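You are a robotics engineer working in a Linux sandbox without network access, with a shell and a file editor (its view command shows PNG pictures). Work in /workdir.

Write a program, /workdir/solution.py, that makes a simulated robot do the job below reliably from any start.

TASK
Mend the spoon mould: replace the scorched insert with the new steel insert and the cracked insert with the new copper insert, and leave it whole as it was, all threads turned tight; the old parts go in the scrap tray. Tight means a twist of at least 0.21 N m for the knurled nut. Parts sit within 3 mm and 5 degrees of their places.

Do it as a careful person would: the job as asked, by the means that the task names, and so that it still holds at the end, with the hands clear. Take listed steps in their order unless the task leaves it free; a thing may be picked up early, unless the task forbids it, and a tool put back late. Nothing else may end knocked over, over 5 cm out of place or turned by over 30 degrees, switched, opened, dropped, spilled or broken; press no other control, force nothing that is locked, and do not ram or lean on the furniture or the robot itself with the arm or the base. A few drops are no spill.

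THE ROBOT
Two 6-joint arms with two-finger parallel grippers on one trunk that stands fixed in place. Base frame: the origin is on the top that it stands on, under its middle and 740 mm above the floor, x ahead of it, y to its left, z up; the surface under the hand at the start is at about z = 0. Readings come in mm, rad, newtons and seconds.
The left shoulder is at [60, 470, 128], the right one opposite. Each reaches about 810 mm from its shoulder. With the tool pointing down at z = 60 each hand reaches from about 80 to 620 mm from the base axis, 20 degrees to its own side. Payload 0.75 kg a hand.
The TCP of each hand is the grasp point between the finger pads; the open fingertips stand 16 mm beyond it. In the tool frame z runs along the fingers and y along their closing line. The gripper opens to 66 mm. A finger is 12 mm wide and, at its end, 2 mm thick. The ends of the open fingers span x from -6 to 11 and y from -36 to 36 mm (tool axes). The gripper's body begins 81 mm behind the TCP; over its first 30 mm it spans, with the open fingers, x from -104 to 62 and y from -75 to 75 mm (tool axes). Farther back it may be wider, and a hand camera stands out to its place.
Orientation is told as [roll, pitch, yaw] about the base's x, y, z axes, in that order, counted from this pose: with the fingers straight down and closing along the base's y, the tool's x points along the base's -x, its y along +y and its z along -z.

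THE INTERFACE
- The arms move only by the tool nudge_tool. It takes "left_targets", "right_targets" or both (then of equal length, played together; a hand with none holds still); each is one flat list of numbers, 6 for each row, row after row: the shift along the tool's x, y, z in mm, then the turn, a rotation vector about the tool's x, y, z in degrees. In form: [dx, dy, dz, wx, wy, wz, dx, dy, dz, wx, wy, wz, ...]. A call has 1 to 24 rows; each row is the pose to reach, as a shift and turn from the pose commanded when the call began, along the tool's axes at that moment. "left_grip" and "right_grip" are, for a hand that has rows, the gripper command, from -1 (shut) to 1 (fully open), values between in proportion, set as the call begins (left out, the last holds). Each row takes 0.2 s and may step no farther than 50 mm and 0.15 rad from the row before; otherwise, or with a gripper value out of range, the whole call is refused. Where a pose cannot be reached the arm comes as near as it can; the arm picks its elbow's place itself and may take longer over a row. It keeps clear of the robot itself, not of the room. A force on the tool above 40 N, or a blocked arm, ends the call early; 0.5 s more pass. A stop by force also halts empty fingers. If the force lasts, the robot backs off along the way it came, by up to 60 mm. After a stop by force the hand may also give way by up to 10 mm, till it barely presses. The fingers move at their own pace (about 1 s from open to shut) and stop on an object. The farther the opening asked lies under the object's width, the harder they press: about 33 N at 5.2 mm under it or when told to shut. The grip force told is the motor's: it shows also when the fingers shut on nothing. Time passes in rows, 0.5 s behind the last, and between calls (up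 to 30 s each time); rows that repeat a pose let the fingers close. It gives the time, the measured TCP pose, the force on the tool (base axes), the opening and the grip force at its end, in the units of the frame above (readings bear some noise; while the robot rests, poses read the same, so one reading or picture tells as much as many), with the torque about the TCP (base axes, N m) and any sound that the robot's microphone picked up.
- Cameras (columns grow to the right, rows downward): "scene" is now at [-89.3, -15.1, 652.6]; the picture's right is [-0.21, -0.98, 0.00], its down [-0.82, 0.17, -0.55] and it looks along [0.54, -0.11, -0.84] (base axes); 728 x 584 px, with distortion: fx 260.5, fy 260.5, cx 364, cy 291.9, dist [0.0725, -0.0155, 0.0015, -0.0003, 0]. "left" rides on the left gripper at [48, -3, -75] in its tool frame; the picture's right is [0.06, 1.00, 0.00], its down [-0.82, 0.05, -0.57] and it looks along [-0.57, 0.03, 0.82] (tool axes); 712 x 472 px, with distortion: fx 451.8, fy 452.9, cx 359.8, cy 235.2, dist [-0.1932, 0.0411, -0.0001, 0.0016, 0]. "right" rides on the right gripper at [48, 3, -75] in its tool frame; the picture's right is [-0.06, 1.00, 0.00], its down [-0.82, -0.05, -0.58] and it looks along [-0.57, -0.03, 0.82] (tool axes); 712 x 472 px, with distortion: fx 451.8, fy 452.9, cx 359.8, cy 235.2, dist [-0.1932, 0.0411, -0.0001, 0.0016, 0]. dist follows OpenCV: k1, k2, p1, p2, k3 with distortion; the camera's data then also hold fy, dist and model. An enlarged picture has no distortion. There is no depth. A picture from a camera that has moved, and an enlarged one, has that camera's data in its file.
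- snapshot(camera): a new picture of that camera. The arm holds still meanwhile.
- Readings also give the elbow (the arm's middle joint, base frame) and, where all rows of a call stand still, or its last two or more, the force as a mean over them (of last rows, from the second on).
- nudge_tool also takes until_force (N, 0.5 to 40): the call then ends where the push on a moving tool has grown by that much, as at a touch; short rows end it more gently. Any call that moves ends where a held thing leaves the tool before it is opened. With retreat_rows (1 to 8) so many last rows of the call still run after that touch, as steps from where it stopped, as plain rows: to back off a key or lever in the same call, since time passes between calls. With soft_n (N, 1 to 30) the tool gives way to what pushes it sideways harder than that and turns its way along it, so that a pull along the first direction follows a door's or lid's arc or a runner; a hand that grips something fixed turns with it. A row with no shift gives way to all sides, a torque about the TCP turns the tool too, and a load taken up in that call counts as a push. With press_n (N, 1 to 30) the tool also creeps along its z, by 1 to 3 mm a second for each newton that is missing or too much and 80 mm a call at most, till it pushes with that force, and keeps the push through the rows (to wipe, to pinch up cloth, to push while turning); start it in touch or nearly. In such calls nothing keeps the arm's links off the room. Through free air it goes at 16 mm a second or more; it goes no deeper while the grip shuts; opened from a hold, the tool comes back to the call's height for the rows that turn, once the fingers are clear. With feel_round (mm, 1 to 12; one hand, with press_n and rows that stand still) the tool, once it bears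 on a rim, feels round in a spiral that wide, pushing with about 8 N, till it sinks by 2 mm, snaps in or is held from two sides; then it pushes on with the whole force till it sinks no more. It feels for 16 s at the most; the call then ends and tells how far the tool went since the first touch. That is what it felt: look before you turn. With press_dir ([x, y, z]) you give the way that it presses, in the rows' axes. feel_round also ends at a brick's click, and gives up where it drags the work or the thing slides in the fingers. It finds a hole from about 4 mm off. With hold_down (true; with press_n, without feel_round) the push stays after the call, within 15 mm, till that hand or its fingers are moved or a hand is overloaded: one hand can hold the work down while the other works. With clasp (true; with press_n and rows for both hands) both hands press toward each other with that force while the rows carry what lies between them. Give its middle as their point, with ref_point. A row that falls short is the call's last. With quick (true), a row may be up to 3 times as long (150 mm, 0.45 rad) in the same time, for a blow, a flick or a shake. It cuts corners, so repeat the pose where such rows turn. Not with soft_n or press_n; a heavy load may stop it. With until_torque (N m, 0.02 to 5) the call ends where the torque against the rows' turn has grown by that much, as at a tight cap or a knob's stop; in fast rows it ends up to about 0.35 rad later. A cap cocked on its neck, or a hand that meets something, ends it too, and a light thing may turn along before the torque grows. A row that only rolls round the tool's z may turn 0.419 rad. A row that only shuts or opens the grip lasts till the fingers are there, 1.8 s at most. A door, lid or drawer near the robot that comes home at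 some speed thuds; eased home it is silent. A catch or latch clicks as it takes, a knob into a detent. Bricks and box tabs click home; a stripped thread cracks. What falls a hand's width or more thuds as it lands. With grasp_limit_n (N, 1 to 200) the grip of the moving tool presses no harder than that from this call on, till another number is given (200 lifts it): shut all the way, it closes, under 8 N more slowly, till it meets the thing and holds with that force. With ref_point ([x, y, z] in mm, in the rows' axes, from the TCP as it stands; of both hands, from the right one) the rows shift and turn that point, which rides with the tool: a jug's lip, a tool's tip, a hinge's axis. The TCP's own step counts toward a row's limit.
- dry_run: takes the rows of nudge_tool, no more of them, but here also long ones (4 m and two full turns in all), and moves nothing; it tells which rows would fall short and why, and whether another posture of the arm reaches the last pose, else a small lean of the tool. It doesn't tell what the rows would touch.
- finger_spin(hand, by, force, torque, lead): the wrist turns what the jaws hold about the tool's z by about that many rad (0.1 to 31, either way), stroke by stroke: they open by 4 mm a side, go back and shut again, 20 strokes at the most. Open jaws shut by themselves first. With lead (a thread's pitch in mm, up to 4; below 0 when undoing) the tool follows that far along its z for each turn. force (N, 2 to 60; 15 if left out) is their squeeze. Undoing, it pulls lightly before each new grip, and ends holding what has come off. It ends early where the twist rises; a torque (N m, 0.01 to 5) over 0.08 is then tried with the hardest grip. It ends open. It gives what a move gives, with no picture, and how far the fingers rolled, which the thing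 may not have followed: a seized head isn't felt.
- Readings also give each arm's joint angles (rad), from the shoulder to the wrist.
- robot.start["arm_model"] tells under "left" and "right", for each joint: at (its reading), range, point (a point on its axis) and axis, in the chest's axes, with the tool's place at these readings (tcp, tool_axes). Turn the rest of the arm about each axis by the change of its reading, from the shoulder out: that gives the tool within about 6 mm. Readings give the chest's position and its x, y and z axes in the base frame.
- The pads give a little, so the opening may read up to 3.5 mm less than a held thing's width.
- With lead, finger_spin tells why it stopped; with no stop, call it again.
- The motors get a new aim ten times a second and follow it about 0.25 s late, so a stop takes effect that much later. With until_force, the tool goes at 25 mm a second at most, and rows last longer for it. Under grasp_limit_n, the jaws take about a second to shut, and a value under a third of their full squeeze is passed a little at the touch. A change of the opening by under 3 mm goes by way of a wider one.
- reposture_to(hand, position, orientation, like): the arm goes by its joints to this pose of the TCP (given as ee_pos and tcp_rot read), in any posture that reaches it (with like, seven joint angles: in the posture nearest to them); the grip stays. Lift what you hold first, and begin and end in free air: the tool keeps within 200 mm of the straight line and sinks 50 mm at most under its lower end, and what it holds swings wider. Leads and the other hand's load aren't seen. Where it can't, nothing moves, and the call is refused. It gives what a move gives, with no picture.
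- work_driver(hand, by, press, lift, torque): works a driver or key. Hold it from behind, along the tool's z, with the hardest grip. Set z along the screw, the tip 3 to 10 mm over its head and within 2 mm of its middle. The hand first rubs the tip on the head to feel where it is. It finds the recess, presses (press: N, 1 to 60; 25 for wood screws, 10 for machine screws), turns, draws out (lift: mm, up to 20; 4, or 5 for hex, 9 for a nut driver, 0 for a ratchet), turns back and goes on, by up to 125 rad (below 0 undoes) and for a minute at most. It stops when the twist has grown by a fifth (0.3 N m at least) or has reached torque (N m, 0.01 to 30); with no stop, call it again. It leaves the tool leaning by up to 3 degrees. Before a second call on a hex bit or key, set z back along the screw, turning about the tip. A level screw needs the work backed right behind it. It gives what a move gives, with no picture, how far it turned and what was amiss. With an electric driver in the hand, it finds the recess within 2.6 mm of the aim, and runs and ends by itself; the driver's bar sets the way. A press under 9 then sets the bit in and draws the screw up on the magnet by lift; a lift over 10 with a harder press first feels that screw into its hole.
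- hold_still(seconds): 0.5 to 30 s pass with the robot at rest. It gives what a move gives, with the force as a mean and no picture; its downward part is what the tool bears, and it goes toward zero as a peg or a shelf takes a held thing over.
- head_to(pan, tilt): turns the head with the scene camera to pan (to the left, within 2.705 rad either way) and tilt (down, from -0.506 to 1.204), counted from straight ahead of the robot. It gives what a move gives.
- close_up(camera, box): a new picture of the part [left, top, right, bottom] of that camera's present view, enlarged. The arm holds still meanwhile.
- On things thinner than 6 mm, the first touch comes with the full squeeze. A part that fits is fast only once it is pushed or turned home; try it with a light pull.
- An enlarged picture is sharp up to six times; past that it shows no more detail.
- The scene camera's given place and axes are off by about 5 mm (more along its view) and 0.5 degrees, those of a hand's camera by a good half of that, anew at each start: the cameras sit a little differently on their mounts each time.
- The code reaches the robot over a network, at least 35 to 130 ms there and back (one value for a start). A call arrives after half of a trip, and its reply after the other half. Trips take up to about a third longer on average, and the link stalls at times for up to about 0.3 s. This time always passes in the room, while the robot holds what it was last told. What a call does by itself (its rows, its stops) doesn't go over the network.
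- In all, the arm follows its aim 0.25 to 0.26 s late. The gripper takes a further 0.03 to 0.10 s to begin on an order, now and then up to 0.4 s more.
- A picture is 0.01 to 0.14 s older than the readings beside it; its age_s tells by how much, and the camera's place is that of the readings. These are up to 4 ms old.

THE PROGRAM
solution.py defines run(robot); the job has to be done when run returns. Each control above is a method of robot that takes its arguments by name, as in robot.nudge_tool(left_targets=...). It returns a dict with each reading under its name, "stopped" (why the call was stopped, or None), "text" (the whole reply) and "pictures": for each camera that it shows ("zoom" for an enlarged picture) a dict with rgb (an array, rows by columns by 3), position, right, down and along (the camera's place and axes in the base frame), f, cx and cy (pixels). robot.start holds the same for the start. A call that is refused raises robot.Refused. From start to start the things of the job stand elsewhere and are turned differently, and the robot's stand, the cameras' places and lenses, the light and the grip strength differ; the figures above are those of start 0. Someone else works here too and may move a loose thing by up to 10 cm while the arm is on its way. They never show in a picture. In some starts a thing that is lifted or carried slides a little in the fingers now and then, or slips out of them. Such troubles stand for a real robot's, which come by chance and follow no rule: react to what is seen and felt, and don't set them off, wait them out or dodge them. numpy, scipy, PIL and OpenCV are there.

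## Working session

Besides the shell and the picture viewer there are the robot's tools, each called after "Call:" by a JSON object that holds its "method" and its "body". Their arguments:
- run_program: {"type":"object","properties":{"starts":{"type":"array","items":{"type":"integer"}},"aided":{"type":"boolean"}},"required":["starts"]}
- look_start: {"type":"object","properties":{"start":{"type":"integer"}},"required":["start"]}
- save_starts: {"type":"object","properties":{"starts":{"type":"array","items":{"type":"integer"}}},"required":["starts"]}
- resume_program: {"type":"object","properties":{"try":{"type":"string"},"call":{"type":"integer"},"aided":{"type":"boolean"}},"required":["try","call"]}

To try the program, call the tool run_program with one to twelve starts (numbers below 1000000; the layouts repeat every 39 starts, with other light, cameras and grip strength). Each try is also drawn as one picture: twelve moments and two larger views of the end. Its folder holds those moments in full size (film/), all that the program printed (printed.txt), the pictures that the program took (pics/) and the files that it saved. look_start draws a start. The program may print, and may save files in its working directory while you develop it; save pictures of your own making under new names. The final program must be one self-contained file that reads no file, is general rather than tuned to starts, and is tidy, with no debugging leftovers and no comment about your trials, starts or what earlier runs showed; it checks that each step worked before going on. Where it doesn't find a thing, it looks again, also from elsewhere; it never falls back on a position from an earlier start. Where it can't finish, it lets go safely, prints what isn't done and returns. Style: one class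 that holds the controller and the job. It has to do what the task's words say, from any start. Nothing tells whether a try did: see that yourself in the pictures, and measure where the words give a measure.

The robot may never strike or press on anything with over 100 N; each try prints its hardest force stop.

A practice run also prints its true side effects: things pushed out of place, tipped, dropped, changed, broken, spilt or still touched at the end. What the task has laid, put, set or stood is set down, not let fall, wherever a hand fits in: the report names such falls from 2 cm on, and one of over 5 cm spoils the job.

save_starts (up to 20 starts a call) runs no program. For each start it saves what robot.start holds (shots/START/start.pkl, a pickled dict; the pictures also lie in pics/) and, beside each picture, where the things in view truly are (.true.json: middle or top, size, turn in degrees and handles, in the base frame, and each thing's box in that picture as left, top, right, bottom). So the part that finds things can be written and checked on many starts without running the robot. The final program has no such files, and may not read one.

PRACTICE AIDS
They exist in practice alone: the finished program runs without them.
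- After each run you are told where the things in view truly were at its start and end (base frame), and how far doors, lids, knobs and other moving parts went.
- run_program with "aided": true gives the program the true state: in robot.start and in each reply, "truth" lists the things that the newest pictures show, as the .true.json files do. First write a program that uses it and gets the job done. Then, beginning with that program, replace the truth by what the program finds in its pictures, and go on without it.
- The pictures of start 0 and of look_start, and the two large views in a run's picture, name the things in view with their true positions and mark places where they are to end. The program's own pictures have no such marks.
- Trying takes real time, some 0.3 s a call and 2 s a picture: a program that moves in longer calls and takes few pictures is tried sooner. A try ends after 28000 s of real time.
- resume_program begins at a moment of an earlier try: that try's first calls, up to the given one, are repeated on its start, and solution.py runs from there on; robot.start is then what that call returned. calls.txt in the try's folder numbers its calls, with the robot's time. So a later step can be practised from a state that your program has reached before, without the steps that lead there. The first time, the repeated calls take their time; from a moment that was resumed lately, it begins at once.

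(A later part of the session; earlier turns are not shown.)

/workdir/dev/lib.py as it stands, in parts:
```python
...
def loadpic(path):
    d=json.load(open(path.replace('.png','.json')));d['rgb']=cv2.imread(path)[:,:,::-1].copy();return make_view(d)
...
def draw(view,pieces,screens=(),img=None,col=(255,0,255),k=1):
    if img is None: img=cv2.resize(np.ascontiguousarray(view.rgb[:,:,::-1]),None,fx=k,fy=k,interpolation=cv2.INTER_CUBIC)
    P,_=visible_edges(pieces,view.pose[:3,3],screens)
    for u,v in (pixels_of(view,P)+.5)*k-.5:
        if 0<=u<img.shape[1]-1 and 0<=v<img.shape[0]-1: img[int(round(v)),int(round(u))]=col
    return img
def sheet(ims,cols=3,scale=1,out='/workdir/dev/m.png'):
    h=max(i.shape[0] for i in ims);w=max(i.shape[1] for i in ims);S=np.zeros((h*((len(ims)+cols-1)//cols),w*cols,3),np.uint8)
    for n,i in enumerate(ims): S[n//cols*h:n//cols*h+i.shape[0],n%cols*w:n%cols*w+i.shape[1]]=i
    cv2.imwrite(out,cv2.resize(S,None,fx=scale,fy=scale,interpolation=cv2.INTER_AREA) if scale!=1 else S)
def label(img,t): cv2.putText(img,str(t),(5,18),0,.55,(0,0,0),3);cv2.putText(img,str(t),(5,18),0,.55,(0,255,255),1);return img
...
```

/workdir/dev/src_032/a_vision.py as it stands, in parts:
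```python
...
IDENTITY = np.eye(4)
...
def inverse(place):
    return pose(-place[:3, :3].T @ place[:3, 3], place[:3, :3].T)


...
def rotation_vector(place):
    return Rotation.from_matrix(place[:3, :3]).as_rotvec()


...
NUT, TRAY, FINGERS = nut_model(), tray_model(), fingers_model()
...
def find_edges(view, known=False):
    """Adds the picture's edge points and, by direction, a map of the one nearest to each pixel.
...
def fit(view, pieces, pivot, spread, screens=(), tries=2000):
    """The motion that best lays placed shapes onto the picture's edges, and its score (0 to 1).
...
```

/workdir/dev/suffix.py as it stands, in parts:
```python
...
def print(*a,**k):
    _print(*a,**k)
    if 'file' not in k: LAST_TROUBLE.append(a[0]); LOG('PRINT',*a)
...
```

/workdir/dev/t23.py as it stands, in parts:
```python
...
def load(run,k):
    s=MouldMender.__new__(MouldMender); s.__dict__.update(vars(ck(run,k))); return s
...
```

```bash
cd /workdir; sed -n '/===== 5/,$p' runs/032_start124/log.txt | grep -E "SEARCH|TAKE|PUT|DRAG|DROP|MOVED|PRINT|STOPPED|feel|travel" | cut -c1-240 | head -70; cat dev/t11.py
```

```text
 330   530 p68  travel right [ 300. -440.  220.] miss [ 0.1 -1.1  1.5]
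 336   530 p74  TAKE retainer frame right proper tilt 0 [-3.   0.  19.5] [ 180.    0.    0.]
 337   536 p74  travel right [ 250.9 -120.5  114.5] miss [-1.  -0.4  0.1]
 357   554 p76  feel True plan [  5.9  11.7  17.6  23.5  29.3  35.2  41.1  46.9  52.8  58.7  64.5] got [  5.5  11.   17.1  22.4  28.6  34.7  39.9  46.6  51.6  58.   63.4] F [-12 -12 -12 -12 -12 -11 -11 -13 -12 -11 -11]
 357   554 p76  PUT retainer frame right [  20. -210.    0.] tilt 0 lean 0
 358   556 p76 DROP retainer frame [ 28.6 -47.5 109.1] [ 0.6  1.   1.7] over 8 of 19
 361   560 p76 PRINT While taking off the retainer frame: dropped on purpose.
 365   567 p76  travel right [ 300. -440.  220.] miss [ 1.1 -0.1 -0.4]
 366   567 p77 MOVED retainer frame [254.0, -105.0, 43.0] -98.0 -> [159.0, -122.0, 21.0] -91.0 tilt 154
 371   567 p82  SEARCH retainer frame True pics 4 cpu 30 [ 30.6 -96.8   8.6] [-26.   -0.8   6.4] t26 TRUE [ 30.1 -91.7  -6. ] yaw 7 tilt 154
 377   567 p88  DRAG retainer frame [ 30.6 -96.8   8.6] [-26.   -0.8   6.4] TRUE [ 30.1 -91.7  -6. ] yaw 7 tilt 154
 378   605 p88  travel right [ 139.  -122.9  111.7] miss [-0.9  0.  -0.1]
 386   612 p89  feel False plan [ -2.9  -5.9  -8.8 -11.7 -14.6 -17.6] got [ -2.4  -6.4  -8.7 -11.4 -13.6 -13.9] F [  6   5   5   5   9  15]
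 390   623 p89  travel right [ 300. -440.  220.] miss [ 0.9 -0.7  1.4]
 391   623 p90 MOVED retainer frame [159.0, -122.0, 21.0] -91.0 -> [162.0, -95.0, 19.0] -92.0 tilt 157
 394   623 p93  SEARCH retainer frame True pics 4 cpu 30 [  2.8 -97.    8.8] [-22.9  -0.7   5.6] t23 TRUE [  2.9 -92.5  -6. ] yaw 6 tilt 157
 394   623 p93  DRAG retainer frame [  2.8 -97.    8.8] [-22.9  -0.7   5.6] TRUE [  2.9 -92.5  -6. ] yaw 6 tilt 157
 395   658 p93  travel right [142.4 -95.4 112.2] miss [ 0.4  1.  -0. ]
 403   666 p94  feel False plan [ -2.9  -5.8  -8.8 -11.7 -14.6 -17.5] got [ -3.6  -6.3  -9.1 -12.3 -13.7 -13.9] F [  6   5   5   4   9  12]
 407   676 p94  travel right [ 300. -440.  220.] miss [ 0.8 -1.3  0.3]
 408   676 p95 MOVED retainer frame [162.0, -95.0, 19.0] -92.0 -> [154.0, -117.0, 19.0] -92.0 tilt 157
 408   676 p95 MOVED sprue plate [119.0, -107.0, 13.0] -90.0 -> [110.0, -114.0, 13.0] -91.0 tilt 0
 411   676 p98  SEARCH retainer frame True pics 4 cpu 31 [  25.2 -104.    13. ] [-23.2  -0.3   5.6] t23 TRUE [ 25.8 -97.4  -6. ] yaw 6 tilt 157
 411   676 p98  DRAG retainer frame [  25.2 -104.    13. ] [-23.2  -0.3   5.6] TRUE [ 25.8 -97.4  -6. ] yaw 6 tilt 157
 412   712 p98  travel right [ 132.3 -116.6  116.4] miss [-0.4 -0.1 -0.2]
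 420   720 p99  feel False plan [ -3.   -5.9  -8.9 -11.8 -14.8 -17.7] got [ -4.   -6.2  -9.  -12.4 -14.5 -15.1] F [  5   5   5   5   7  13]
 424   730 p99  travel right [ 300. -440.  220.] miss [ 0.1 -0.7 -0.4]
 425   730 p100 MOVED retainer frame [154.0, -117.0, 19.0] -92.0 -> [161.0, -87.0, 17.0] -92.0 tilt 162
 428   730 p103  SEARCH retainer frame True pics 4 cpu 26 [  -4.9 -100.7   10.7] [-18.2  -0.6   6. ] t18 TRUE [ -4.9 -94.6  -6. ] yaw 6 tilt 162
 428   730 p103  DRAG retainer frame [  -4.9 -100.7   10.7] [-18.2  -0.6   6. ] TRUE [ -4.9 -94.6  -6. ] yaw 6 tilt 162
 429   761 p103  travel right [139.3 -87.2 114.3] miss [-1.6  1.   0.5]
 438   770 p104  feel False plan [ -2.8  -5.7  -8.5 -11.3 -14.2 -17.  -19.8] got [ -3.   -5.7  -9.3 -12.2 -15.2 -16.9 -17. ] F [  5   5   6   6   5   7  17]
 442   780 p104  travel right [ 300. -440.  220.] miss [-0.2 -1.6  0. ]
 443   780 p105 MOVED retainer frame [161.0, -87.0, 17.0] -92.0 -> [165.0, -59.0, 16.0] -92.0 tilt 163
 446   780 p108  SEARCH retainer frame True pics 4 cpu 29 [-32.9 -98.7   5.4] [-16.9  -0.6   5.7] t17 TRUE [-33.2 -94.5  -6. ] yaw 6 tilt 163
 446   780 p108  DRAG retainer frame [-32.9 -98.7   5.4] [-16.9  -0.6   5.7] TRUE [-33.2 -94.5  -6. ] yaw 6 tilt 163
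 447   815 p108  travel right [145.1 -59.7 109.1] miss [-0.6  0.1 -0. ]
 456   823 p109  feel False plan [ -3.   -5.9  -8.9 -11.9 -14.8 -17.8 -20.8] got [ -3.2  -6.5  -9.8 -12.3 -15.9 -16.4 -16.5] F [  5   5   6   4   6  12  17]
 460   834 p109  travel right [ 300. -440.  220.] miss [ 0.5  0.5 -0.5]
 461   834 p110 MOVED retainer frame [165.0, -59.0, 16.0] -92.0 -> [167.0, -33.0, 16.0] -92.0 tilt 164
 464   834 p113  SEARCH retainer frame True pics 4 cpu 29 [ -59.4 -100.1    6.6] [-16.1  -0.6   5.7] t16 TRUE [-59.2 -96.2  -6. ] yaw 6 tilt 164
 464   834 p113  DRAG retainer frame [ -59.4 -100.1    6.6] [-16.1  -0.6   5.7] TRUE [-59.2 -96.2  -6. ] yaw 6 tilt 164
 465   868 p113  travel right [147.5 -33.3 110.2] miss [ 0.4  0.7  2. ]
 474   876 p114  feel False plan [ -2.9  -5.7  -8.6 -11.4 -14.3 -17.1 -20. ] got [ -3.   -6.2  -8.8 -11.2 -13.9 -14.2 -14.6] F [  6   6   6   4   5  12  15]
 476   882 p114 PRINT While taking off the retainer frame: the retainer frame can't be set upright.
 481   891 p114  travel right [ 300. -440.  220.] miss [ 0.1  0.1 -1.7]
 482   891 p115 MOVED retainer frame [167.0, -33.0, 16.0] -92.0 -> [168.0, -15.0, 11.0] -91.0 tilt 175
 487   891 p120  SEARCH retainer frame True pics 4 cpu 28 [ -76.5 -102.7   10.1] [ 4.2 -0.7  6.3] t4 TRUE [-77.2 -97.7  -6. ] yaw 7 tilt 175
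 495   891 p128  SEARCH sprue plate True pics 4 cpu 31 [  28.  -143.8   -5.5] [-0.2  0.1  6.7] t0 TRUE [  28.1 -142.5   -6. ] yaw 7 tilt 0
 497   891 p130  TAKE retainer frame right proper tilt 4 [-3.   0.  19.5] [ 180.    0.    0.]
 498   959 p130  travel right [156.1 -28.8  98.6] miss [ 0.3 -0.3  0.2]
 503   965 p132 PRINT While taking off the retainer frame: the right hand has met something.
 507   974 p132  travel right [ 300. -440.  220.] miss [-0.2 -0.  -1.7]
 516   974 p141  DRAG retainer frame [-76.2 -96.6  -2.4] [ 3.7 -0.6  6.2] TRUE [-77.2 -97.7  -6. ] yaw 7 tilt 175
 517   984 p141  travel right [150.8 -17.  101.6] miss [-0.   1.   1.7]
 527   993 p142  feel False plan [ -3.   -6.   -8.9 -11.9 -14.9 -17.9 -20.9 -23.8] got [ -3.4  -5.9  -9.  -12.  -14.6 -17.6 -20.  -20.1] F [  4   5   6   5   4   5  11  15]
 531  1004 p142  travel right [ 300. -440.  220.] miss [ 0.1 -0.6 -1. ]
 532  1004 p143 MOVED retainer frame [168.0, -15.0, 11.0] -91.0 -> [170.0, -7.0, 11.0] -92.0 tilt 174
 535  1004 p146  SEARCH retainer frame True pics 4 cpu 26 [-84.9 -97.1  -0.9] [ 5.7 -0.1  5.5] t6 TRUE [-84.4 -96.7  -6. ] yaw 6 tilt 174
 535  1004 p146  TAKE retainer frame right makeshift 56 lean 6 air 1.8 tilt 6 [-25.5   0.   20. ] [180.   0.  -0.]
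 536  1035 p146  travel right [ 161.6    0.6   84.7] miss [-0.3  0.3  0.6]
 549  1047 p148  feel True plan [  5.2  10.4  15.6  20.8] got [  4.1   9.1  14.8  19.8] F [-11 -12 -12 -11]
 550  1047 p149  PUT retainer frame right [  20.  -230.     0.2] tilt 0 lean 0
 551  1050 p149 DROP retainer frame [-82.1 -95.5 104. ] [ 5.5  0.   5.2] over 15 of 26
 554  1053 p149 PRINT While taking off the retainer frame: dropped on purpose.
 558  1061 p149  travel right [ 300. -440.  220.] miss [ 1.3  0.1 -0.7]
 564  1061 p155  SEARCH retainer frame True pics 4 cpu 30 [-82.6 -94.2  -4.7] [-0.2 -0.2  3.4] t0 TRUE [-81.8 -93.3  -6. ] yaw 4 tilt 180
 570  1061 p161  DRAG retainer frame [-82.6 -94.2  -4.7] [-0.2 -0.2  3.4] TRUE [-81.8 -93.3  -6. ] yaw 4 tilt 180
 571  1099 p161  travel right [154.6 -11.1  99.3] miss [ 0.6 -0.7  0.3]
 581  1108 p162  feel False plan [ -2.9  -5.9  -8.8 -11.8 -14.7 -17.7 -20.6 -23.5] got [ -3.1  -6.4  -9.5 -12.4 -15.  -17.4 -19.  -19. ] F [  4   5   5   6   4   5   9  13]
exec(open('/workdir/dev/lib.py').read())
run=sys.argv[1]; a,b=int(sys.argv[2]),int(sys.argv[3])
L=pickle.load(open(f'/workdir/runs/{run}/log.pkl','rb'))['log']
np.set_printoptions(precision=3)
for i in range(a,b+1):
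    n,k,r=L[i-1]
    if n!='nudge_tool': print(i,n); continue
    side='left' if 'left_targets' in k else 'right'
    t=np.array(k[side+'_targets']).reshape(-1,6)
    print(i,side,len(t),t[-1].round(1),'pos',r[side+'_ee_pos'],'q',r[side+'_joint angles'],'F',r[side+'_wrist_force'],'T',r[side+'_ft_torque'][2],'w',r[side+'_width'],r['stopped'] or '')
```

```bash
cd /workdir; python dev/t11.py 032_start126 124 135 | cut -c1-260; python dev/t11.py 032_start126 143 147 | cut -c1-260; ls runs/032_start126 runs/032_start126/pics | head -60 | tr '\n' ' '
```

```text
124 left 22 [ 274.2  220.9 -161.2   -3.     1.9  -60. ] pos [298.1, 446.3, 218.6] q [0.103, -0.408, 0.0, 2.009, -0.003, 1.522, 0.089] F [-8.5, 0.5, -6.6] T 0.03 w 42.8 
125 right 18 [ 25.  236.3  82.1  -0.5   1.1 -80.8] pos [275.5, -202.8, 138.6] q [0.888, 0.009, 0.0, 1.866, 0.007, 1.295, -0.529] F [-5.6, -7.9, -1.6] T -0.02 w 43.1 
126 snapshot
127 right 6 [-12.8   1.   36.   -0.7   0.8   0.3] pos [278.2, -187.2, 106.2] q [0.911, 0.091, 0.0, 1.874, 0.007, 1.208, -0.508] F [1.2, -0.2, 4.3] T 0.04 w 43.1 
128 snapshot
129 right 2 [-2.4 -3.1  2.1  0.3 -0.2 -0. ] pos [279.2, -185.2, 101.4] q [0.911, 0.105, 0.0, 1.874, 0.007, 1.196, -0.508] F [-2.6, -3.1, 1.6] T 0.01 w 43.1 
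130 right 4 [ 3.  -0.1 23.6 -0.1 -0.   0.2] pos [280.3, -186.1, 85.1] q [0.906, 0.12, 0.0, 1.913, 0.01, 1.131, -0.511] F [1.5, 2.4, 18.5] T 0.01 w 43.1 
131 right 1 [ -2.5  -1.1 -10.3   0.4  -0.8   0. ] pos [280.4, -186.1, 85.1] q [0.906, 0.12, 0.0, 1.913, 0.012, 1.129, -0.513] F [-1.0, 0.0, 3.5] T 0.08 w 43.1 
132 right 1 [0. 0. 0. 0. 0. 0.] pos [281.6, -186.6, 85.4] q [0.902, 0.12, 0.0, 1.913, 0.009, 1.129, -0.513] F [0.1, 0.7, 0.9] T 0.03 w 54.9 
133 right 5 [ -0.1  -2.9 -44.9   0.5  -0.8   0. ] pos [282.5, -186.4, 120.1] q [0.901, 0.084, 0.0, 1.834, 0.01, 1.255, -0.513] F [-1.1, -0.7, -7.1] T -0.05 w 54.9 
134 right 18 [239.9 -58.7 -93.1   0.2  -0.1  79.9] pos [303.9, -431.9, 216.6] q [0.145, -0.353, 0.0, 1.969, 0.012, 1.552, 0.12] F [1.9, 1.1, -4.0] T 0.05 w 54.9 
135 close_up
143 right 7 [-12.1   1.6  37.9  -0.3   0.8   0.4] pos [279.2, -186.6, 107.4] q [0.908, 0.091, 0.0, 1.871, 0.01, 1.208, -0.515] F [1.8, 0.3, 4.8] T 0.02 w 43.1 
144 snapshot
145 right 2 [-3.7 -0.8  2.1 -0.1 -0.  -0. ] pos [278.7, -185.7, 102.3] q [0.909, 0.105, 0.0, 1.873, 0.01, 1.203, -0.511] F [-3.3, -4.3, 1.0] T 0.03 w 43.1 
146 right 4 [ 2.4  0.6 24.3  0.3 -0.   0. ] pos [279.0, -185.1, 85.1] q [0.911, 0.119, 0.0, 1.916, 0.009, 1.126, -0.506] F [4.0, 2.4, 18.7] T -0.03 w 43.1 
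147 right 1 [ -2.1  -2.1 -10.2   0.5  -1.1   0.1] pos [279.0, -185.1, 85.1] q [0.911, 0.117, 0.0, 1.916, 0.009, 1.124, -0.506] F [0.2, 0.9, 4.7] T 0.04 w 43.1 
runs/032_start126: calls.txt ck_00_0.pkl ck_01_25.pkl ck_02_25.pkl ck_03_122.pkl ck_21_274.pkl film film.png log.pkl log.txt pics printed.txt solution.py  runs/032_start126/pics: 000_left.json 000_left.png 000_right.json 000_right.png 000_scene.json 000_scene.png 004_left.json 004_left.png 007_right.json 007_right.png 010_scene.json 010_scene.png 011_zoom.json 011_zoom.png 012_zoom.json 012_zoom.png 013_zoom.json 013_zoom.png 014_zoom.json 014_zoom.png 015_zoom.json 015_zoom.png 016_zoom.json 016_zoom.png 017_zoom.json 017_zoom.png 018_zoom.json 018_zoom.png 020_zoom.json 020_zoom.png 021_zoom.json 021_zoom.png 022_zoom.json 022_zoom.png 023_zoom.json 023_zoom.png 024_zoom.json 024_zoom.png 028_left.json 028_left.png 032_right.json 032_right.png 036_left.json 036_left.png 
```

```bash
cd /workdir; sed -n '/===== 5/,$p' runs/032_start124/log.txt | grep -E "SEARCH|TAKE|PUT|DRAG|DROP|MOVED|PRINT|STOPPED|feel|travel" | cut -c1-240 | sed -n '71,100p'
```

```text
 585  1119 p162  travel right [ 300. -440.  220.] miss [ 0.1  0.2 -0.1]
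 586  1119 p163 MOVED retainer frame [173.0, -10.0, 8.0] -94.0 -> [181.0, 18.0, 8.0] -97.0 tilt 180
 589  1119 p166  SEARCH retainer frame True pics 4 cpu 27 [-111.2  -91.2   -0.7] [-0.3 -0.2  1. ] t0 TRUE [-110.7  -89.3   -6. ] yaw 1 tilt 180
 589  1119 p166  TAKE retainer frame right proper tilt 0 [-3.   0.  19.5] [ 180.    0.    0.]
 590  1152 p166  travel right [ 177.4    3.1   84.8] miss [-0.1  0.5  0.5]
 603  1165 p168 PRINT While taking off the retainer frame: the right hand has met something.
 607  1175 p168  travel right [ 300. -440.  220.] miss [-1.4 -1.1  5.6]
 616  1175 p177  TAKE retainer frame right proper tilt 0 [-3.   0.  19.5] [ 180.    0.    0.]
 617  1184 p177  travel right [ 179.6    1.9   85.4] miss [-1.6  2.2  4.5]
 626  1193 p179 PRINT While taking off the retainer frame: the right hand has met something.
 630  1203 p179  travel right [ 300. -440.  220.] miss [-2.3 -0.3  4.2]
 639  1203 p188  TAKE retainer frame right proper tilt 0 [-3.   0.  19.5] [ 180.    0.    0.]
 640  1212 p188  travel right [ 179.6    1.7   85.7] miss [-2.5  1.1  4.5]
 649  1221 p190 PRINT While taking off the retainer frame: the right hand has met something.
 653  1231 p190  travel right [ 300. -440.  220.] miss [-2.1 -0.2  5.9]
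 662  1231 p199  TAKE retainer frame right proper tilt 0 [-3.   0.  19.5] [ 180.    0.    0.]
 663  1240 p199  travel right [ 179.7    2.    85.3] miss [-1.  -0.6  2.6]
 672  1249 p201 PRINT While taking off the retainer frame: the right hand has met something.
 676  1259 p201  travel right [ 300. -440.  220.] miss [-2.8 -1.5  3.1]
 685  1259 p210  TAKE retainer frame right proper tilt 0 [-3.   0.  19.5] [ 180.    0.    0.]
 686  1268 p210  travel right [ 179.5    1.8   85.3] miss [-1.4  2.   4.7]
 693  1275 p212 PRINT While taking off the retainer frame: the right hand has met something.
 697  1285 p212  travel right [ 300. -440.  220.] miss [-2.  -1.   1.8]
 706  1285 p221  TAKE retainer frame right proper tilt 0 [-3.   0.  19.5] [ 180.    0.    0.]
 707  1294 p221  travel right [ 179.4    1.9   85.7] miss [-0.9 -0.3  3.2]
 714  1302 p223 PRINT While taking off the retainer frame: the right hand has met something.
 718  1311 p223  travel right [ 300. -440.  220.] miss [-1.8 -0.8  2. ]
 718  1311 p223 PRINT Not done: taking off the retainer frame, telling the inserts apart, scrapping the scorched insert, fitting the steel insert, scrapping the cracked insert, fitting the copper insert, fitting the retainer frame, fitting 
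 718  1311 p223 PRINT calls 718 clock 1311.4 real 2652
```

```bash
cd /workdir; cat dev/show.py | head -30; ls runs/032_start126/pics | grep right | sed -n 1,30p | tr '\n' ' '; ls runs/032_start126/film; sed -n 1,104p runs/032_start126/log.txt | grep -E "sight|travel|observe" | cut -c1-200 | head -24
```

```text
"""show.py RUN cols scale pic[:k] ...  overlays of the fits made on those pictures"""
exec(open('/workdir/dev/lib.py').read())
run=sys.argv[1]; F=files(run); d=pickle.load(open(f'/workdir/runs/{run}/log.pkl','rb')); ims=[]
if not os.path.exists(f'/workdir/runs/{run}/ck_00_0.pkl'): F=F[1:]
for a in sys.argv[4:]:
    n=int(a); v=loadpic(F[n-1]); img=None; t=''
    fs=[f for f in d['fits'] if f['pic']==n][-3:]
    for f,col in zip(fs,((255,0,255),(0,255,255),(0,0,255))):
        v.pose=f['pose']; img=draw(v,[(globals()[s],f['motion']@p) for s,p in f['pieces']],[(globals()[s],p) for s,p in f['screens']],img,col); t+=' %.2f'%f['score']
    ims.append(label(img if img is not None else v.rgb[:,:,::-1].copy(),a+t))
sheet(ims,int(sys.argv[2]),float(sys.argv[3]))
000_right.json 000_right.png 007_right.json 007_right.png 032_right.json 032_right.png 154_right.json 154_right.png 156_right.json 156_right.png 172_right.json 172_right.png 174_right.json 174_right.png 189_right.json 189_right.png 191_right.json 191_right.png 207_right.json 207_right.png 209_right.json 209_right.png 224_right.json 224_right.png 226_right.json 226_right.png 242_right.json 242_right.png 244_right.json 244_right.png 00_0s.png
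01_16s.png
02_46s.png
03_66s.png
04_89s.png
05_115s.png
06_146s.png
07_181s.png
08_227s.png
09_269s.png
10_333s.png
11_403s.png
   2     5 p0  travel left [ 300.  440.  220.] miss [ 0.6  0.   3.3]
   5     9 p1  travel right [ 300. -440.  220.] miss [ 0.6 -0.2  2.3]
  22    28 p16  travel left [ 316.8   39.9  146.3] miss [ 0.8 -0.7 11.3]
  23    28 p17  sight left ['0.87'] fix [ 3.8 -3.4  1.3] [ 0.9  0.5  0.8]
  24    34 p17  travel left [ 300.  440.  220.] miss [-0.4 -0.  -1.2]
  25    38 p17  travel right [ 271.  -221.3  146.3] miss [ 0.9  1.4  7.2]
  26    38 p18  sight right ['0.86'] fix [-2.4 -5.1  6.3] [ 0.8 -1.1 -1. ]
  27    46 p18  travel right [ 300. -440.  220.] miss [ 0.5  1.1  0.1]
  28    50 p18  travel left [ 314.4   26.5  146. ] miss [ 0.5 -1.4  2.3]
  29    50 p19  sight left ['0.85'] fix [ 0.1 -0.3  0.1] [ 0.  0. -0.]
  29    50 p19  observe left nut 0.83 [-102.2   -0.    61.7] [   0.    0. -180.] TRUE [-102.6    0.2   61. ] yaw 0 tilt 0
  31    53 p20  sight left ['0.86'] fix [-0.   0.3 -0.3] [ 0. -0.  0.]
  31    53 p20  observe left nut 0.85 [-102.2    0.1   61.6] [ -0.1   0.1 180. ] TRUE [-102.6    0.2   61. ] yaw 0 tilt 0
  86   153 p20  travel left [ 300.  440.  220.] miss [ 1.3 -0.8 -1.9]
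  96   170 p29  travel left [ 275.3  105.6   85.2] miss [ 0.6  0.5 -0.7]
  97   170 p30  observe left nut 0.86 [-177.   -38.8   -0.3] [   0.1    1.3 -135.7] TRUE [-177.8  -39.5    0. ] yaw 133 tilt 0
  99   172 p31  observe left nut 0.85 [-177.6  -38.8    0.1] [  -0.7    1.1 -135.7] TRUE [-177.8  -39.5    0. ] yaw 133 tilt 0
 111   188 p31  travel left [ 249.8   90.4   49.3] miss [-0.3  2.1 -7.4]
 123   198 p33  observe left nut 0.81 [-169.7  -75.9    0.2] [   0.8    0.7 -140. ] TRUE [-171.4  -75.9    0. ] yaw 128 tilt 0
```

View /workdir/runs/032_start126/film.png

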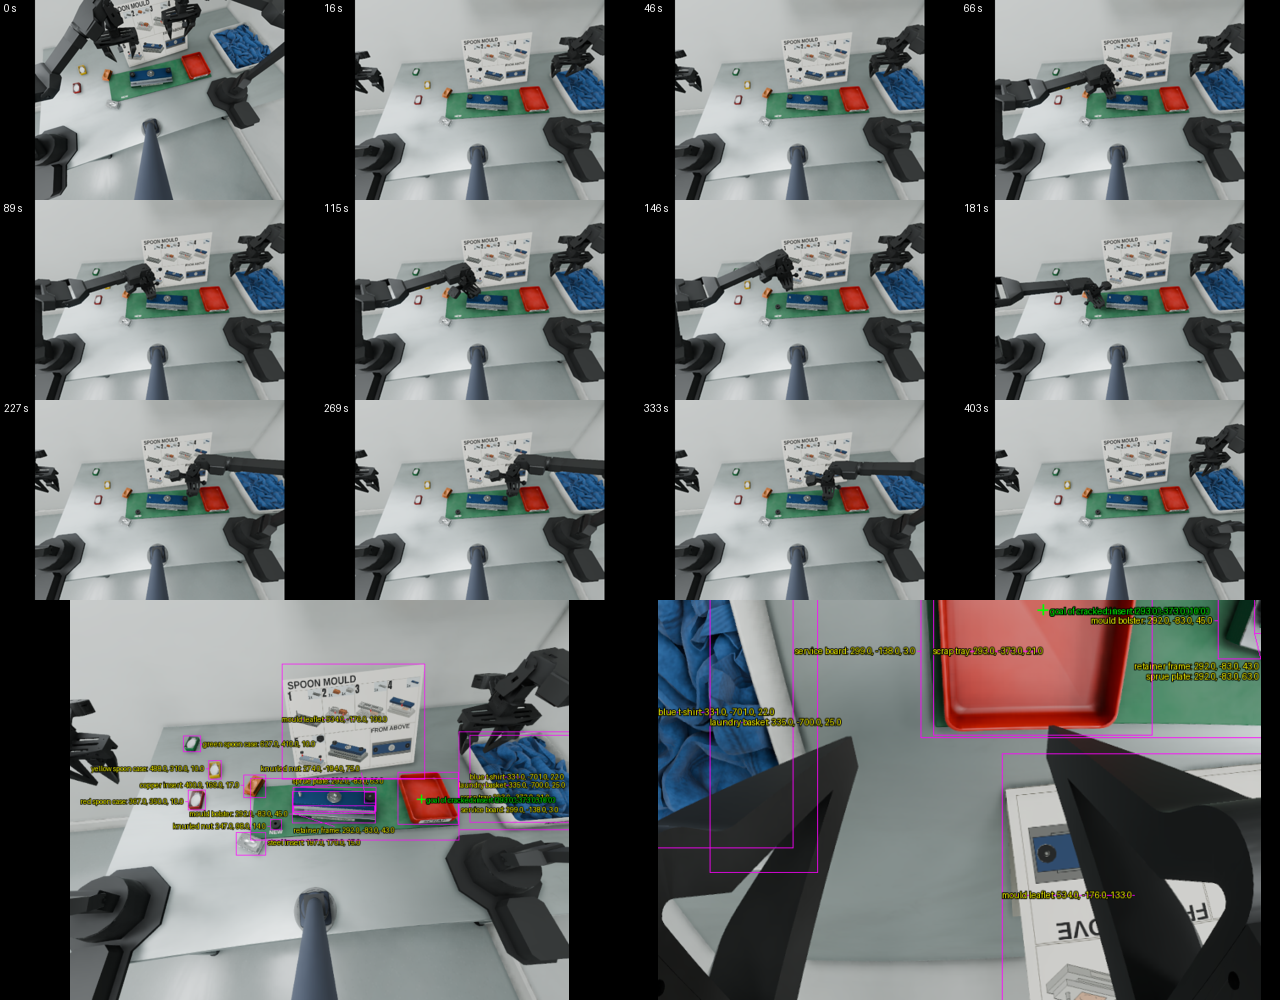

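```bash
cd /workdir; cat > dev/t29.py <<'EOF'
exec(open('/workdir/dev/lib.py').read())
import glob
np.set_printoptions(suppress=True,precision=2,linewidth=200)
for d in sorted(glob.glob('/workdir/runs/'+sys.argv[1]+'*')):
    try: D=pickle.load(open(d+'/log.pkl','rb'))
    except Exception as e: continue
    out=[]
    for f in D['fits']:
        if f['pieces'][0][0]=='FINGERS':
            m=inverse(f['pose'])@inverse(f['motion'])@f['pose']
            out.append('%.2f %s %s'%(f['score'],m[:3,3],np.degrees(rotation_vector(m))))
    print(d[-12:],' | '.join(out))
EOF
python dev/t29.py 032; python dev/show.py 032_start126 2 1.0 34 35
```

```text
032_start117 0.99 [ 0.33 -0.31  1.56] [-0.18  0.03  0.05] | 0.98 [-0.57  0.8   2.29] [-0.41  0.17  0.08]
032_start118 0.98 [-0.41  2.49 -0.11] [-0.32  0.    0.09] | 0.97 [-2.63 -0.65 -0.55] [-0.07 -0.07 -0.06]
032_start119 0.99 [1.02 0.5  2.96] [0.11 0.19 0.26] | 0.97 [-1.64  0.34 -3.17] [ 0.11  0.12 -0.  ]
032_start120 0.99 [-1.61 -1.44 -1.27] [-0.29 -0.06 -0.24] | 0.98 [-0.3   0.38 -1.59] [-0.09 -0.09 -0.08]
032_start121 0.99 [0.14 1.94 0.21] [-0.6   0.17 -0.13] | 0.96 [-0.31 -1.07  2.21] [-0.11  0.11 -0.21]
032_start122 0.99 [ 0.47  0.38 -0.55] [-0.12 -0.03 -0.17] | 0.96 [ 2.01 -2.52  3.76] [-0.05  0.17  0.11]
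032_start123 0.99 [ 1.24 -0.22  3.69] [-0.2   0.2  -0.09] | 0.96 [-3.37 -0.42  2.45] [-0.07 -0.37 -0.23]
032_start124 0.99 [ 1.97 -0.42 -1.79] [-0.24  0.23 -0.31] | 0.97 [0.38 0.01 2.02] [-0.3  0.   0.2]
032_start125 0.99 [ 2.26 -0.7   0.06] [-0.21  0.25  0.13] | 0.95 [ 1.21 -2.05  0.96] [0.22 0.03 0.1 ]
032_start126 0.98 [-0.14 -1.48 -4.56] [ 0.23 -0.   -0.02] | 0.71 [ 1.05 -2.78  0.21] [0.03 0.06 0.01]
032_start129 0.98 [ 1.02  1.01 -3.33] [-0.06  0.09 -0.09] | 0.94 [-0.69  2.24  4.25] [-0.61 -0.06  0.27]
032_start134 0.98 [ 1.52  0.05 -2.31] [-0.04  0.31 -0.39] | 0.97 [-0.92 -0.03  2.81] [-0.13 -0.02 -0.1 ]
```

View /workdir/dev/m.png

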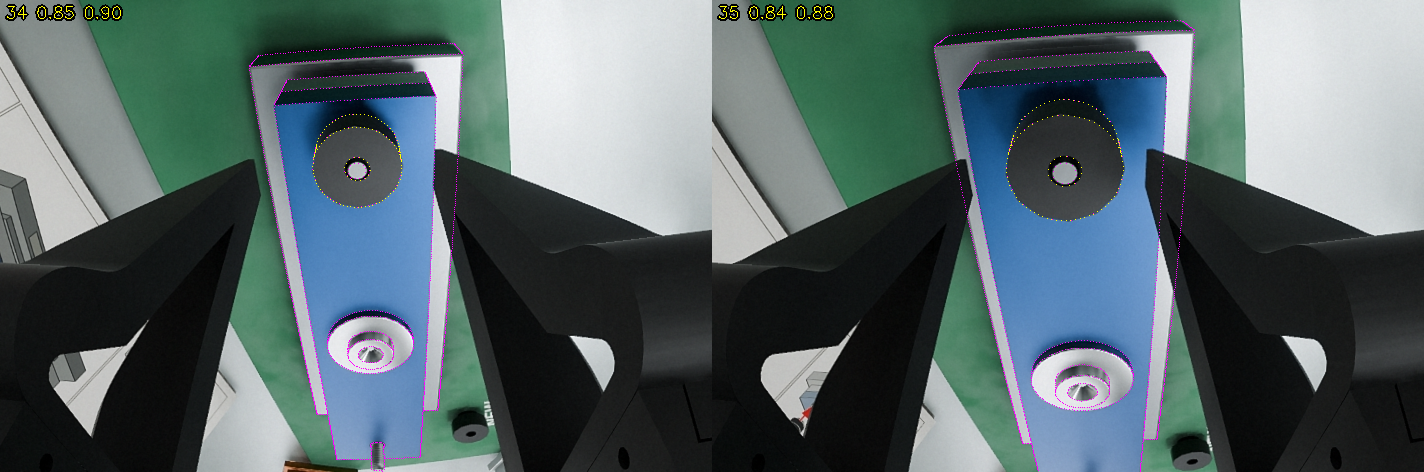

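```bash
cd /workdir; cat dev/lib.py | head -50; cat > dev/t30.py <<'EOF'
exec(open('/workdir/dev/lib.py').read())
import glob,time
np.set_printoptions(suppress=True,precision=2,linewidth=200)
d='/workdir/runs/032_start126'
D=pickle.load(open(d+'/log.pkl','rb'))
f=[f for f in D['fits'] if f['pieces'][0][0]=='FINGERS'][1]
v=loadpic(d+'/pics/007_right.png'); v=find_edges(v); v.pose=f['pose']
ims=[label(draw(v,[(FINGERS,f['motion'])],[],None,(0,0,255)),'used %.2f'%f['score'])]
for spread,tries in (((2,2,2,.3,.3,.3),2000),((2,2,2,.3,.3,.3),20000),((3,3,4,.4,.4,.4),8000)):
    t=time.time(); mo,s=fit(v,[(FINGERS,IDENTITY)],f['pose'],spread,tries=tries)
    m=inverse(f['pose'])@inverse(mo)@f['pose']; print(spread,tries,'%.2f'%s,m[:3,3],np.degrees(rotation_vector(m)),time.time()-t)
ims.append(label(draw(v,[(FINGERS,mo)],[],None,(0,0,255)),'wide %.2f'%s))
sheet(ims,2,1.0)
EOF
python dev/t30.py
```

```text
import sys,pickle,json,glob,time,os
exec(''.join(open(f).read() for f in sorted(glob.glob('/workdir/src/[abc]_*.py'))))
np.set_printoptions(suppress=True,precision=1,linewidth=220)
def loadpic(path):
    d=json.load(open(path.replace('.png','.json')));d['rgb']=cv2.imread(path)[:,:,::-1].copy();return make_view(d)
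def pic(run,n): return loadpic(glob.glob(f'/workdir/runs/{run}/pics/{n:03d}_*.png')[0])
def draw(view,pieces,screens=(),img=None,col=(255,0,255),k=1):
    if img is None: img=cv2.resize(np.ascontiguousarray(view.rgb[:,:,::-1]),None,fx=k,fy=k,interpolation=cv2.INTER_CUBIC)
    P,_=visible_edges(pieces,view.pose[:3,3],screens)
    for u,v in (pixels_of(view,P)+.5)*k-.5:
        if 0<=u<img.shape[1]-1 and 0<=v<img.shape[0]-1: img[int(round(v)),int(round(u))]=col
    return img
def sheet(ims,cols=3,scale=1,out='/workdir/dev/m.png'):
    h=max(i.shape[0] for i in ims);w=max(i.shape[1] for i in ims);S=np.zeros((h*((len(ims)+cols-1)//cols),w*cols,3),np.uint8)
    for n,i in enumerate(ims): S[n//cols*h:n//cols*h+i.shape[0],n%cols*w:n%cols*w+i.shape[1]]=i
    cv2.imwrite(out,cv2.resize(S,None,fx=scale,fy=scale,interpolation=cv2.INTER_AREA) if scale!=1 else S)
def label(img,t): cv2.putText(img,str(t),(5,18),0,.55,(0,0,0),3);cv2.putText(img,str(t),(5,18),0,.55,(0,255,255),1);return img
def truepose(t): return shift(*t['centre'][:2],t['centre'][2]-t['size'][2]/2)@turn('z',t['yaw'])
def err(a,b,sym=360): return np.r_[a[:3,3]-b[:3,3],(yaw_of(a)-yaw_of(b)+sym/2)%sym-sym/2]
def runs(prefix): return sorted((os.path.basename(r) for r in glob.glob(f'/workdir/runs/{prefix}_*')),key=lambda r:int(r.split('start')[1]))
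def assembled(M): return [(BOLSTER,M),(FRAME,M@shift(z=29)),(PLATE,M@shift(z=45)),(NUT,M@shift(102,0,61)),(NUT,M@shift(-102,0,61))]
def files(run): return [f for f in sorted(glob.glob(f'/workdir/runs/{run}/pics/*.png'),key=lambda f:int(os.path.basename(f).split('_')[0])) if not os.path.basename(f).startswith('000_')]
def collected(run):
    d=pickle.load(open(f'/workdir/runs/{run}/log.pkl','rb'));F=files(run)[1:]
    for r,f in zip(d['rec'],F): r['file']=f
    return d['truth'],{r['tag']:r for r in d['rec']}
(2, 2, 2, 0.3, 0.3, 0.3) 2000 0.71 [ 1.05 -2.78  0.21] [0.03 0.06 0.01] 0.06429862976074219
(2, 2, 2, 0.3, 0.3, 0.3) 20000 0.98 [ 2.45 -1.33 -7.85] [ 0.13  0.54 -0.24] 0.38617873191833496
(3, 3, 4, 0.4, 0.4, 0.4) 8000 0.99 [ 2.38 -1.3  -7.89] [ 0.14  0.58 -0.24] 0.1806178092956543
```

View /workdir/dev/m.png

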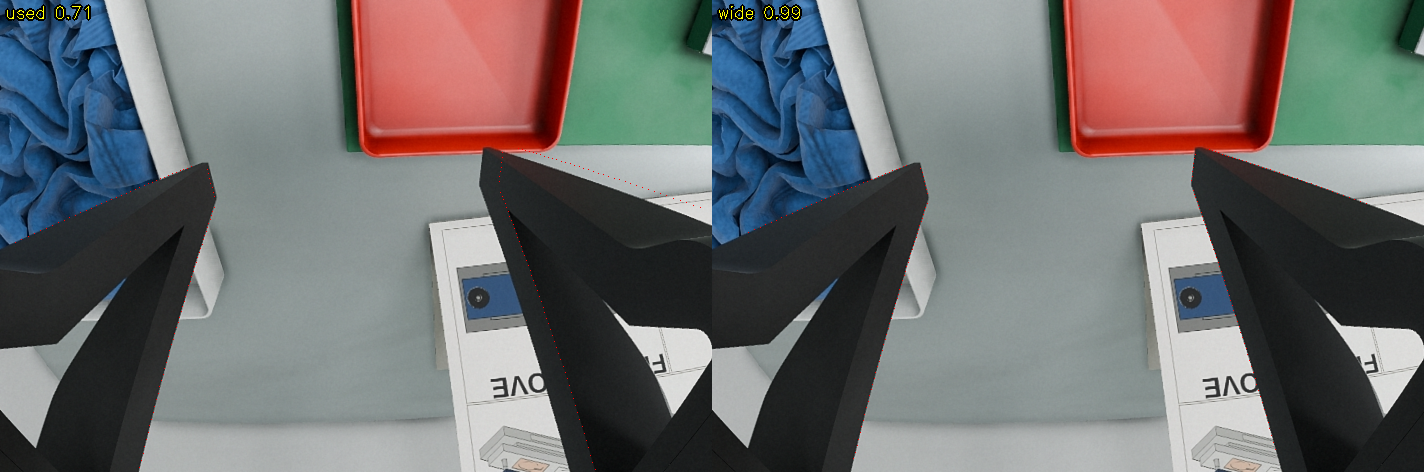

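```bash
cd /workdir; awk '$1>=589 && $1<=627' runs/032_start124/log.txt | grep -v recognise | cut -c1-230; python dev/t11.py 032_start124 590 603 | cut -c1-230;  awk '$1>=497 && $1<=503' runs/032_start124/log.txt | grep -v recognise | cut -c1-230; python dev/t11.py 032_start124 498 503 | cut -c1-230
```

```text
 589  1119 p166  SEARCH retainer frame True pics 4 cpu 27 [-111.2  -91.2   -0.7] [-0.3 -0.2  1. ] t0 TRUE [-110.7  -89.3   -6. ] yaw 1 tilt 180
 589  1119 p166  TAKE retainer frame right proper tilt 0 [-3.   0.  19.5] [ 180.    0.    0.]
 590  1152 p166  travel right [ 177.4    3.1   84.8] miss [-0.1  0.5  0.5]
 591  1152 p167  observe retainer frame 0.64 [-110.   -88.8   -6.3] [-0.4 -0.2  1. ] TRUE [-110.7  -89.3   -6. ] yaw 1 tilt 180
 593  1154 p168  observe retainer frame 0.63 [-110.5  -88.4   -6.1] [ 0.  -0.1  1. ] TRUE [-110.7  -89.3   -6. ] yaw 1 tilt 180
 593  1154 p168  settle 0 [-0.2  0.9 -3.1] -> [-0.2  0.9 -3.1] [ 0.5 -0.3 -0.1] sag [  0.6 -22.2  -6.1  -0.6  -0.3   3.1]
 603  1165 p168 PRINT While taking off the retainer frame: the right hand has met something.
 603  1165 p168 RECOVER ['While taking off the retainer frame: the right hand has met something.']
 607  1175 p168  travel right [ 300. -440.  220.] miss [-1.4 -1.1  5.6]
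 609  1175 p170  find_mould ['0.79'] [-0.2  0.1  0. ] [ 0.  0. -0.]
 616  1175 p177  TAKE retainer frame right proper tilt 0 [-3.   0.  19.5] [ 180.    0.    0.]
 617  1184 p177  travel right [ 179.6    1.9   85.4] miss [-1.6  2.2  4.5]
 618  1184 p178  observe retainer frame 0.61 [-109.3  -88.8   -6.2] [-0.5 -0.4  1. ] TRUE [-110.5  -90.3   -6. ] yaw 1 tilt 180
 620  1186 p179  observe retainer frame 0.61 [-110.1  -88.3   -5.9] [ 0.2 -0.   1.1] TRUE [-110.5  -90.3   -6. ] yaw 1 tilt 180
 620  1186 p179  settle 0 [ 0.3  0.9 -0.3] -> [ 0.3  0.9 -0.3] [ 0.5 -0.8  0. ] sag [ -0.5 -20.9  -8.8   0.2  -0.1  -0.3]
 626  1193 p179 PRINT While taking off the retainer frame: the right hand has met something.
 626  1193 p179 RECOVER ['While taking off the retainer frame: the right hand has met something.']
590 right 22 [145.8 440.  145.9  -2.8   2.6 -82.6] pos [172.9, 8.2, 83.3] q [1.328, 0.506, 0.0, 1.33, 0.028, 1.283, -0.11] F [1.1, 2.4, 4.3] T 0.02 w 66.0 
591 snapshot
592 right 7 [-18.8  -4.6  34.7   0.2  -0.9   0.2] pos [177.3, 23.4, 43.4] q [1.328, 0.604, 0.0, 1.3, 0.024, 1.216, -0.11] F [-3.6, -13.5, 1.0] T 0.01 w 66.0 
593 snapshot
594 right 5 [ 4.5  0.9 29.4  0.3  0.4  0.1] pos [176.7, 24.6, 21.8] q [1.333, 0.628, 0.0, 1.335, 0.016, 1.147, -0.098] F [1.3, 8.9, 14.5] T -0.16 w 65.8 
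595 right 2 [-0.5 -1.  -0.6  0.2  0.2  0. ] pos [176.6, 24.6, 21.8] q [1.333, 0.627, 0.0, 1.335, 0.016, 1.147, -0.098] F [-3.8, -10.1, 7.0] T -0.06 w 65.8 
596 right 2 [ 0.4 -0.2  1.5  0.1  0.2 -0. ] pos [176.7, 24.6, 21.8] q [1.333, 0.628, 0.0, 1.335, 0.016, 1.147, -0.098] F [-4.2, -9.1, 9.3] T -0.1 w 65.8 
597 right 2 [ 0.4 -0.2  1.5  0.   0.2 -0.2] pos [176.7, 24.6, 21.7] q [1.333, 0.628, 0.0, 1.333, 0.016, 1.147, -0.096] F [-3.5, -8.2, 11.7] T -0.1 w 65.8 
598 right 2 [ 0.4 -0.2  1.5  0.   0.2 -0.1] pos [176.7, 24.7, 21.7] q [1.333, 0.628, 0.0, 1.333, 0.016, 1.148, -0.096] F [-4.9, -13.7, 9.5] T -0.16 w 65.8 
599 right 2 [ 0.3 -0.2  1.3  0.   0.2 -0.1] pos [176.8, 24.7, 21.7] q [1.333, 0.628, 0.0, 1.332, 0.016, 1.15, -0.098] F [-4.2, -11.9, 12.9] T -0.19 w 65.8 
600 right 2 [ 0.3  0.7  1.6 -0.2  0.2 -0. ] pos [176.8, 24.7, 21.7] q [1.333, 0.63, 0.0, 1.332, 0.016, 1.15, -0.098] F [-4.5, -10.0, 15.7] T -0.25 w 65.5 
601 right 2 [ 0.4  0.   1.6 -0.   0.2 -0.1] pos [176.8, 24.8, 21.6] q [1.333, 0.63, 0.0, 1.33, 0.014, 1.154, -0.096] F [-5.6, -14.7, 15.4] T -0.21 w 65.5 
602 right 2 [0.3 0.  1.3 0.  0.2 0.3] pos [176.8, 24.8, 21.5] q [1.333, 0.632, 0.0, 1.328, 0.012, 1.154, -0.096] F [-4.8, -14.6, 15.7] T -0.15 w 65.5 
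603 right 2 [0.4 0.  1.6 0.  0.2 0. ] pos [176.8, 24.8, 21.5] q [1.335, 0.632, 0.0, 1.328, 0.012, 1.154, -0.096] F [-4.7, -12.3, 18.3] T -0.24 w 65.5 
 497   891 p130  TAKE retainer frame right proper tilt 4 [-3.   0.  19.5] [ 180.    0.    0.]
 498   959 p130  travel right [156.1 -28.8  98.6] miss [ 0.3 -0.3  0.2]
 499   959 p131  observe retainer frame 0.57 [-73.6 -97.6  -0.3] [ 4.  -1.7  6.1] TRUE [-77.2 -97.7  -6. ] yaw 7 tilt 175
 501   962 p132  observe retainer frame 0.55 [-76.3 -96.6  -2.4] [ 3.7 -0.6  6.2] TRUE [-77.2 -97.7  -6. ] yaw 7 tilt 175
 502   963 p132  settle 1 [ 1.8  0.9 -5.2] -> [-0.2  1.3  0.3] [ 0.2  0.1  0.2] sag [  0.6 -21.3  -7.5  -1.8   2.    1.5]
 503   965 p132 PRINT While taking off the retainer frame: the right hand has met something.
 503   965 p132 RECOVER ['While taking off the retainer frame: the right hand has met something.']
498 right 23 [165.6 408.7 131.1   1.   -0.5 -87.8] pos [150.6, -23.2, 96.9] q [1.395, 0.374, 0.0, 1.501, -0.056, 1.244, -0.113] F [0.4, 2.2, 4.3] T 0.0 w 65.5 
499 snapshot
500 right 8 [-16.8  -7.6  43.5   0.    0.    0.5] pos [158.9, -9.2, 48.8] q [1.381, 0.482, 0.0, 1.494, -0.056, 1.15, -0.117] F [-3.6, -13.3, -0.2] T 0.04 w 65.5 
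501 snapshot
502 right 2 [ 2.4 -1.   1.5 -0.  -1.2  0.2] pos [161.0, -9.6, 43.4] q [1.375, 0.483, 0.0, 1.511, -0.054, 1.119, -0.117] F [0.5, 8.5, 2.3] T 0.03 w 65.5 
503 right 4 [ 2.3  0.7 30.5 -0.4  1.  -0.2] pos [161.2, -7.6, 34.1] q [1.374, 0.496, 0.0, 1.522, -0.051, 1.086, -0.134] F [-0.5, 0.7, 23.9] T 0.29 w 65.8 
```

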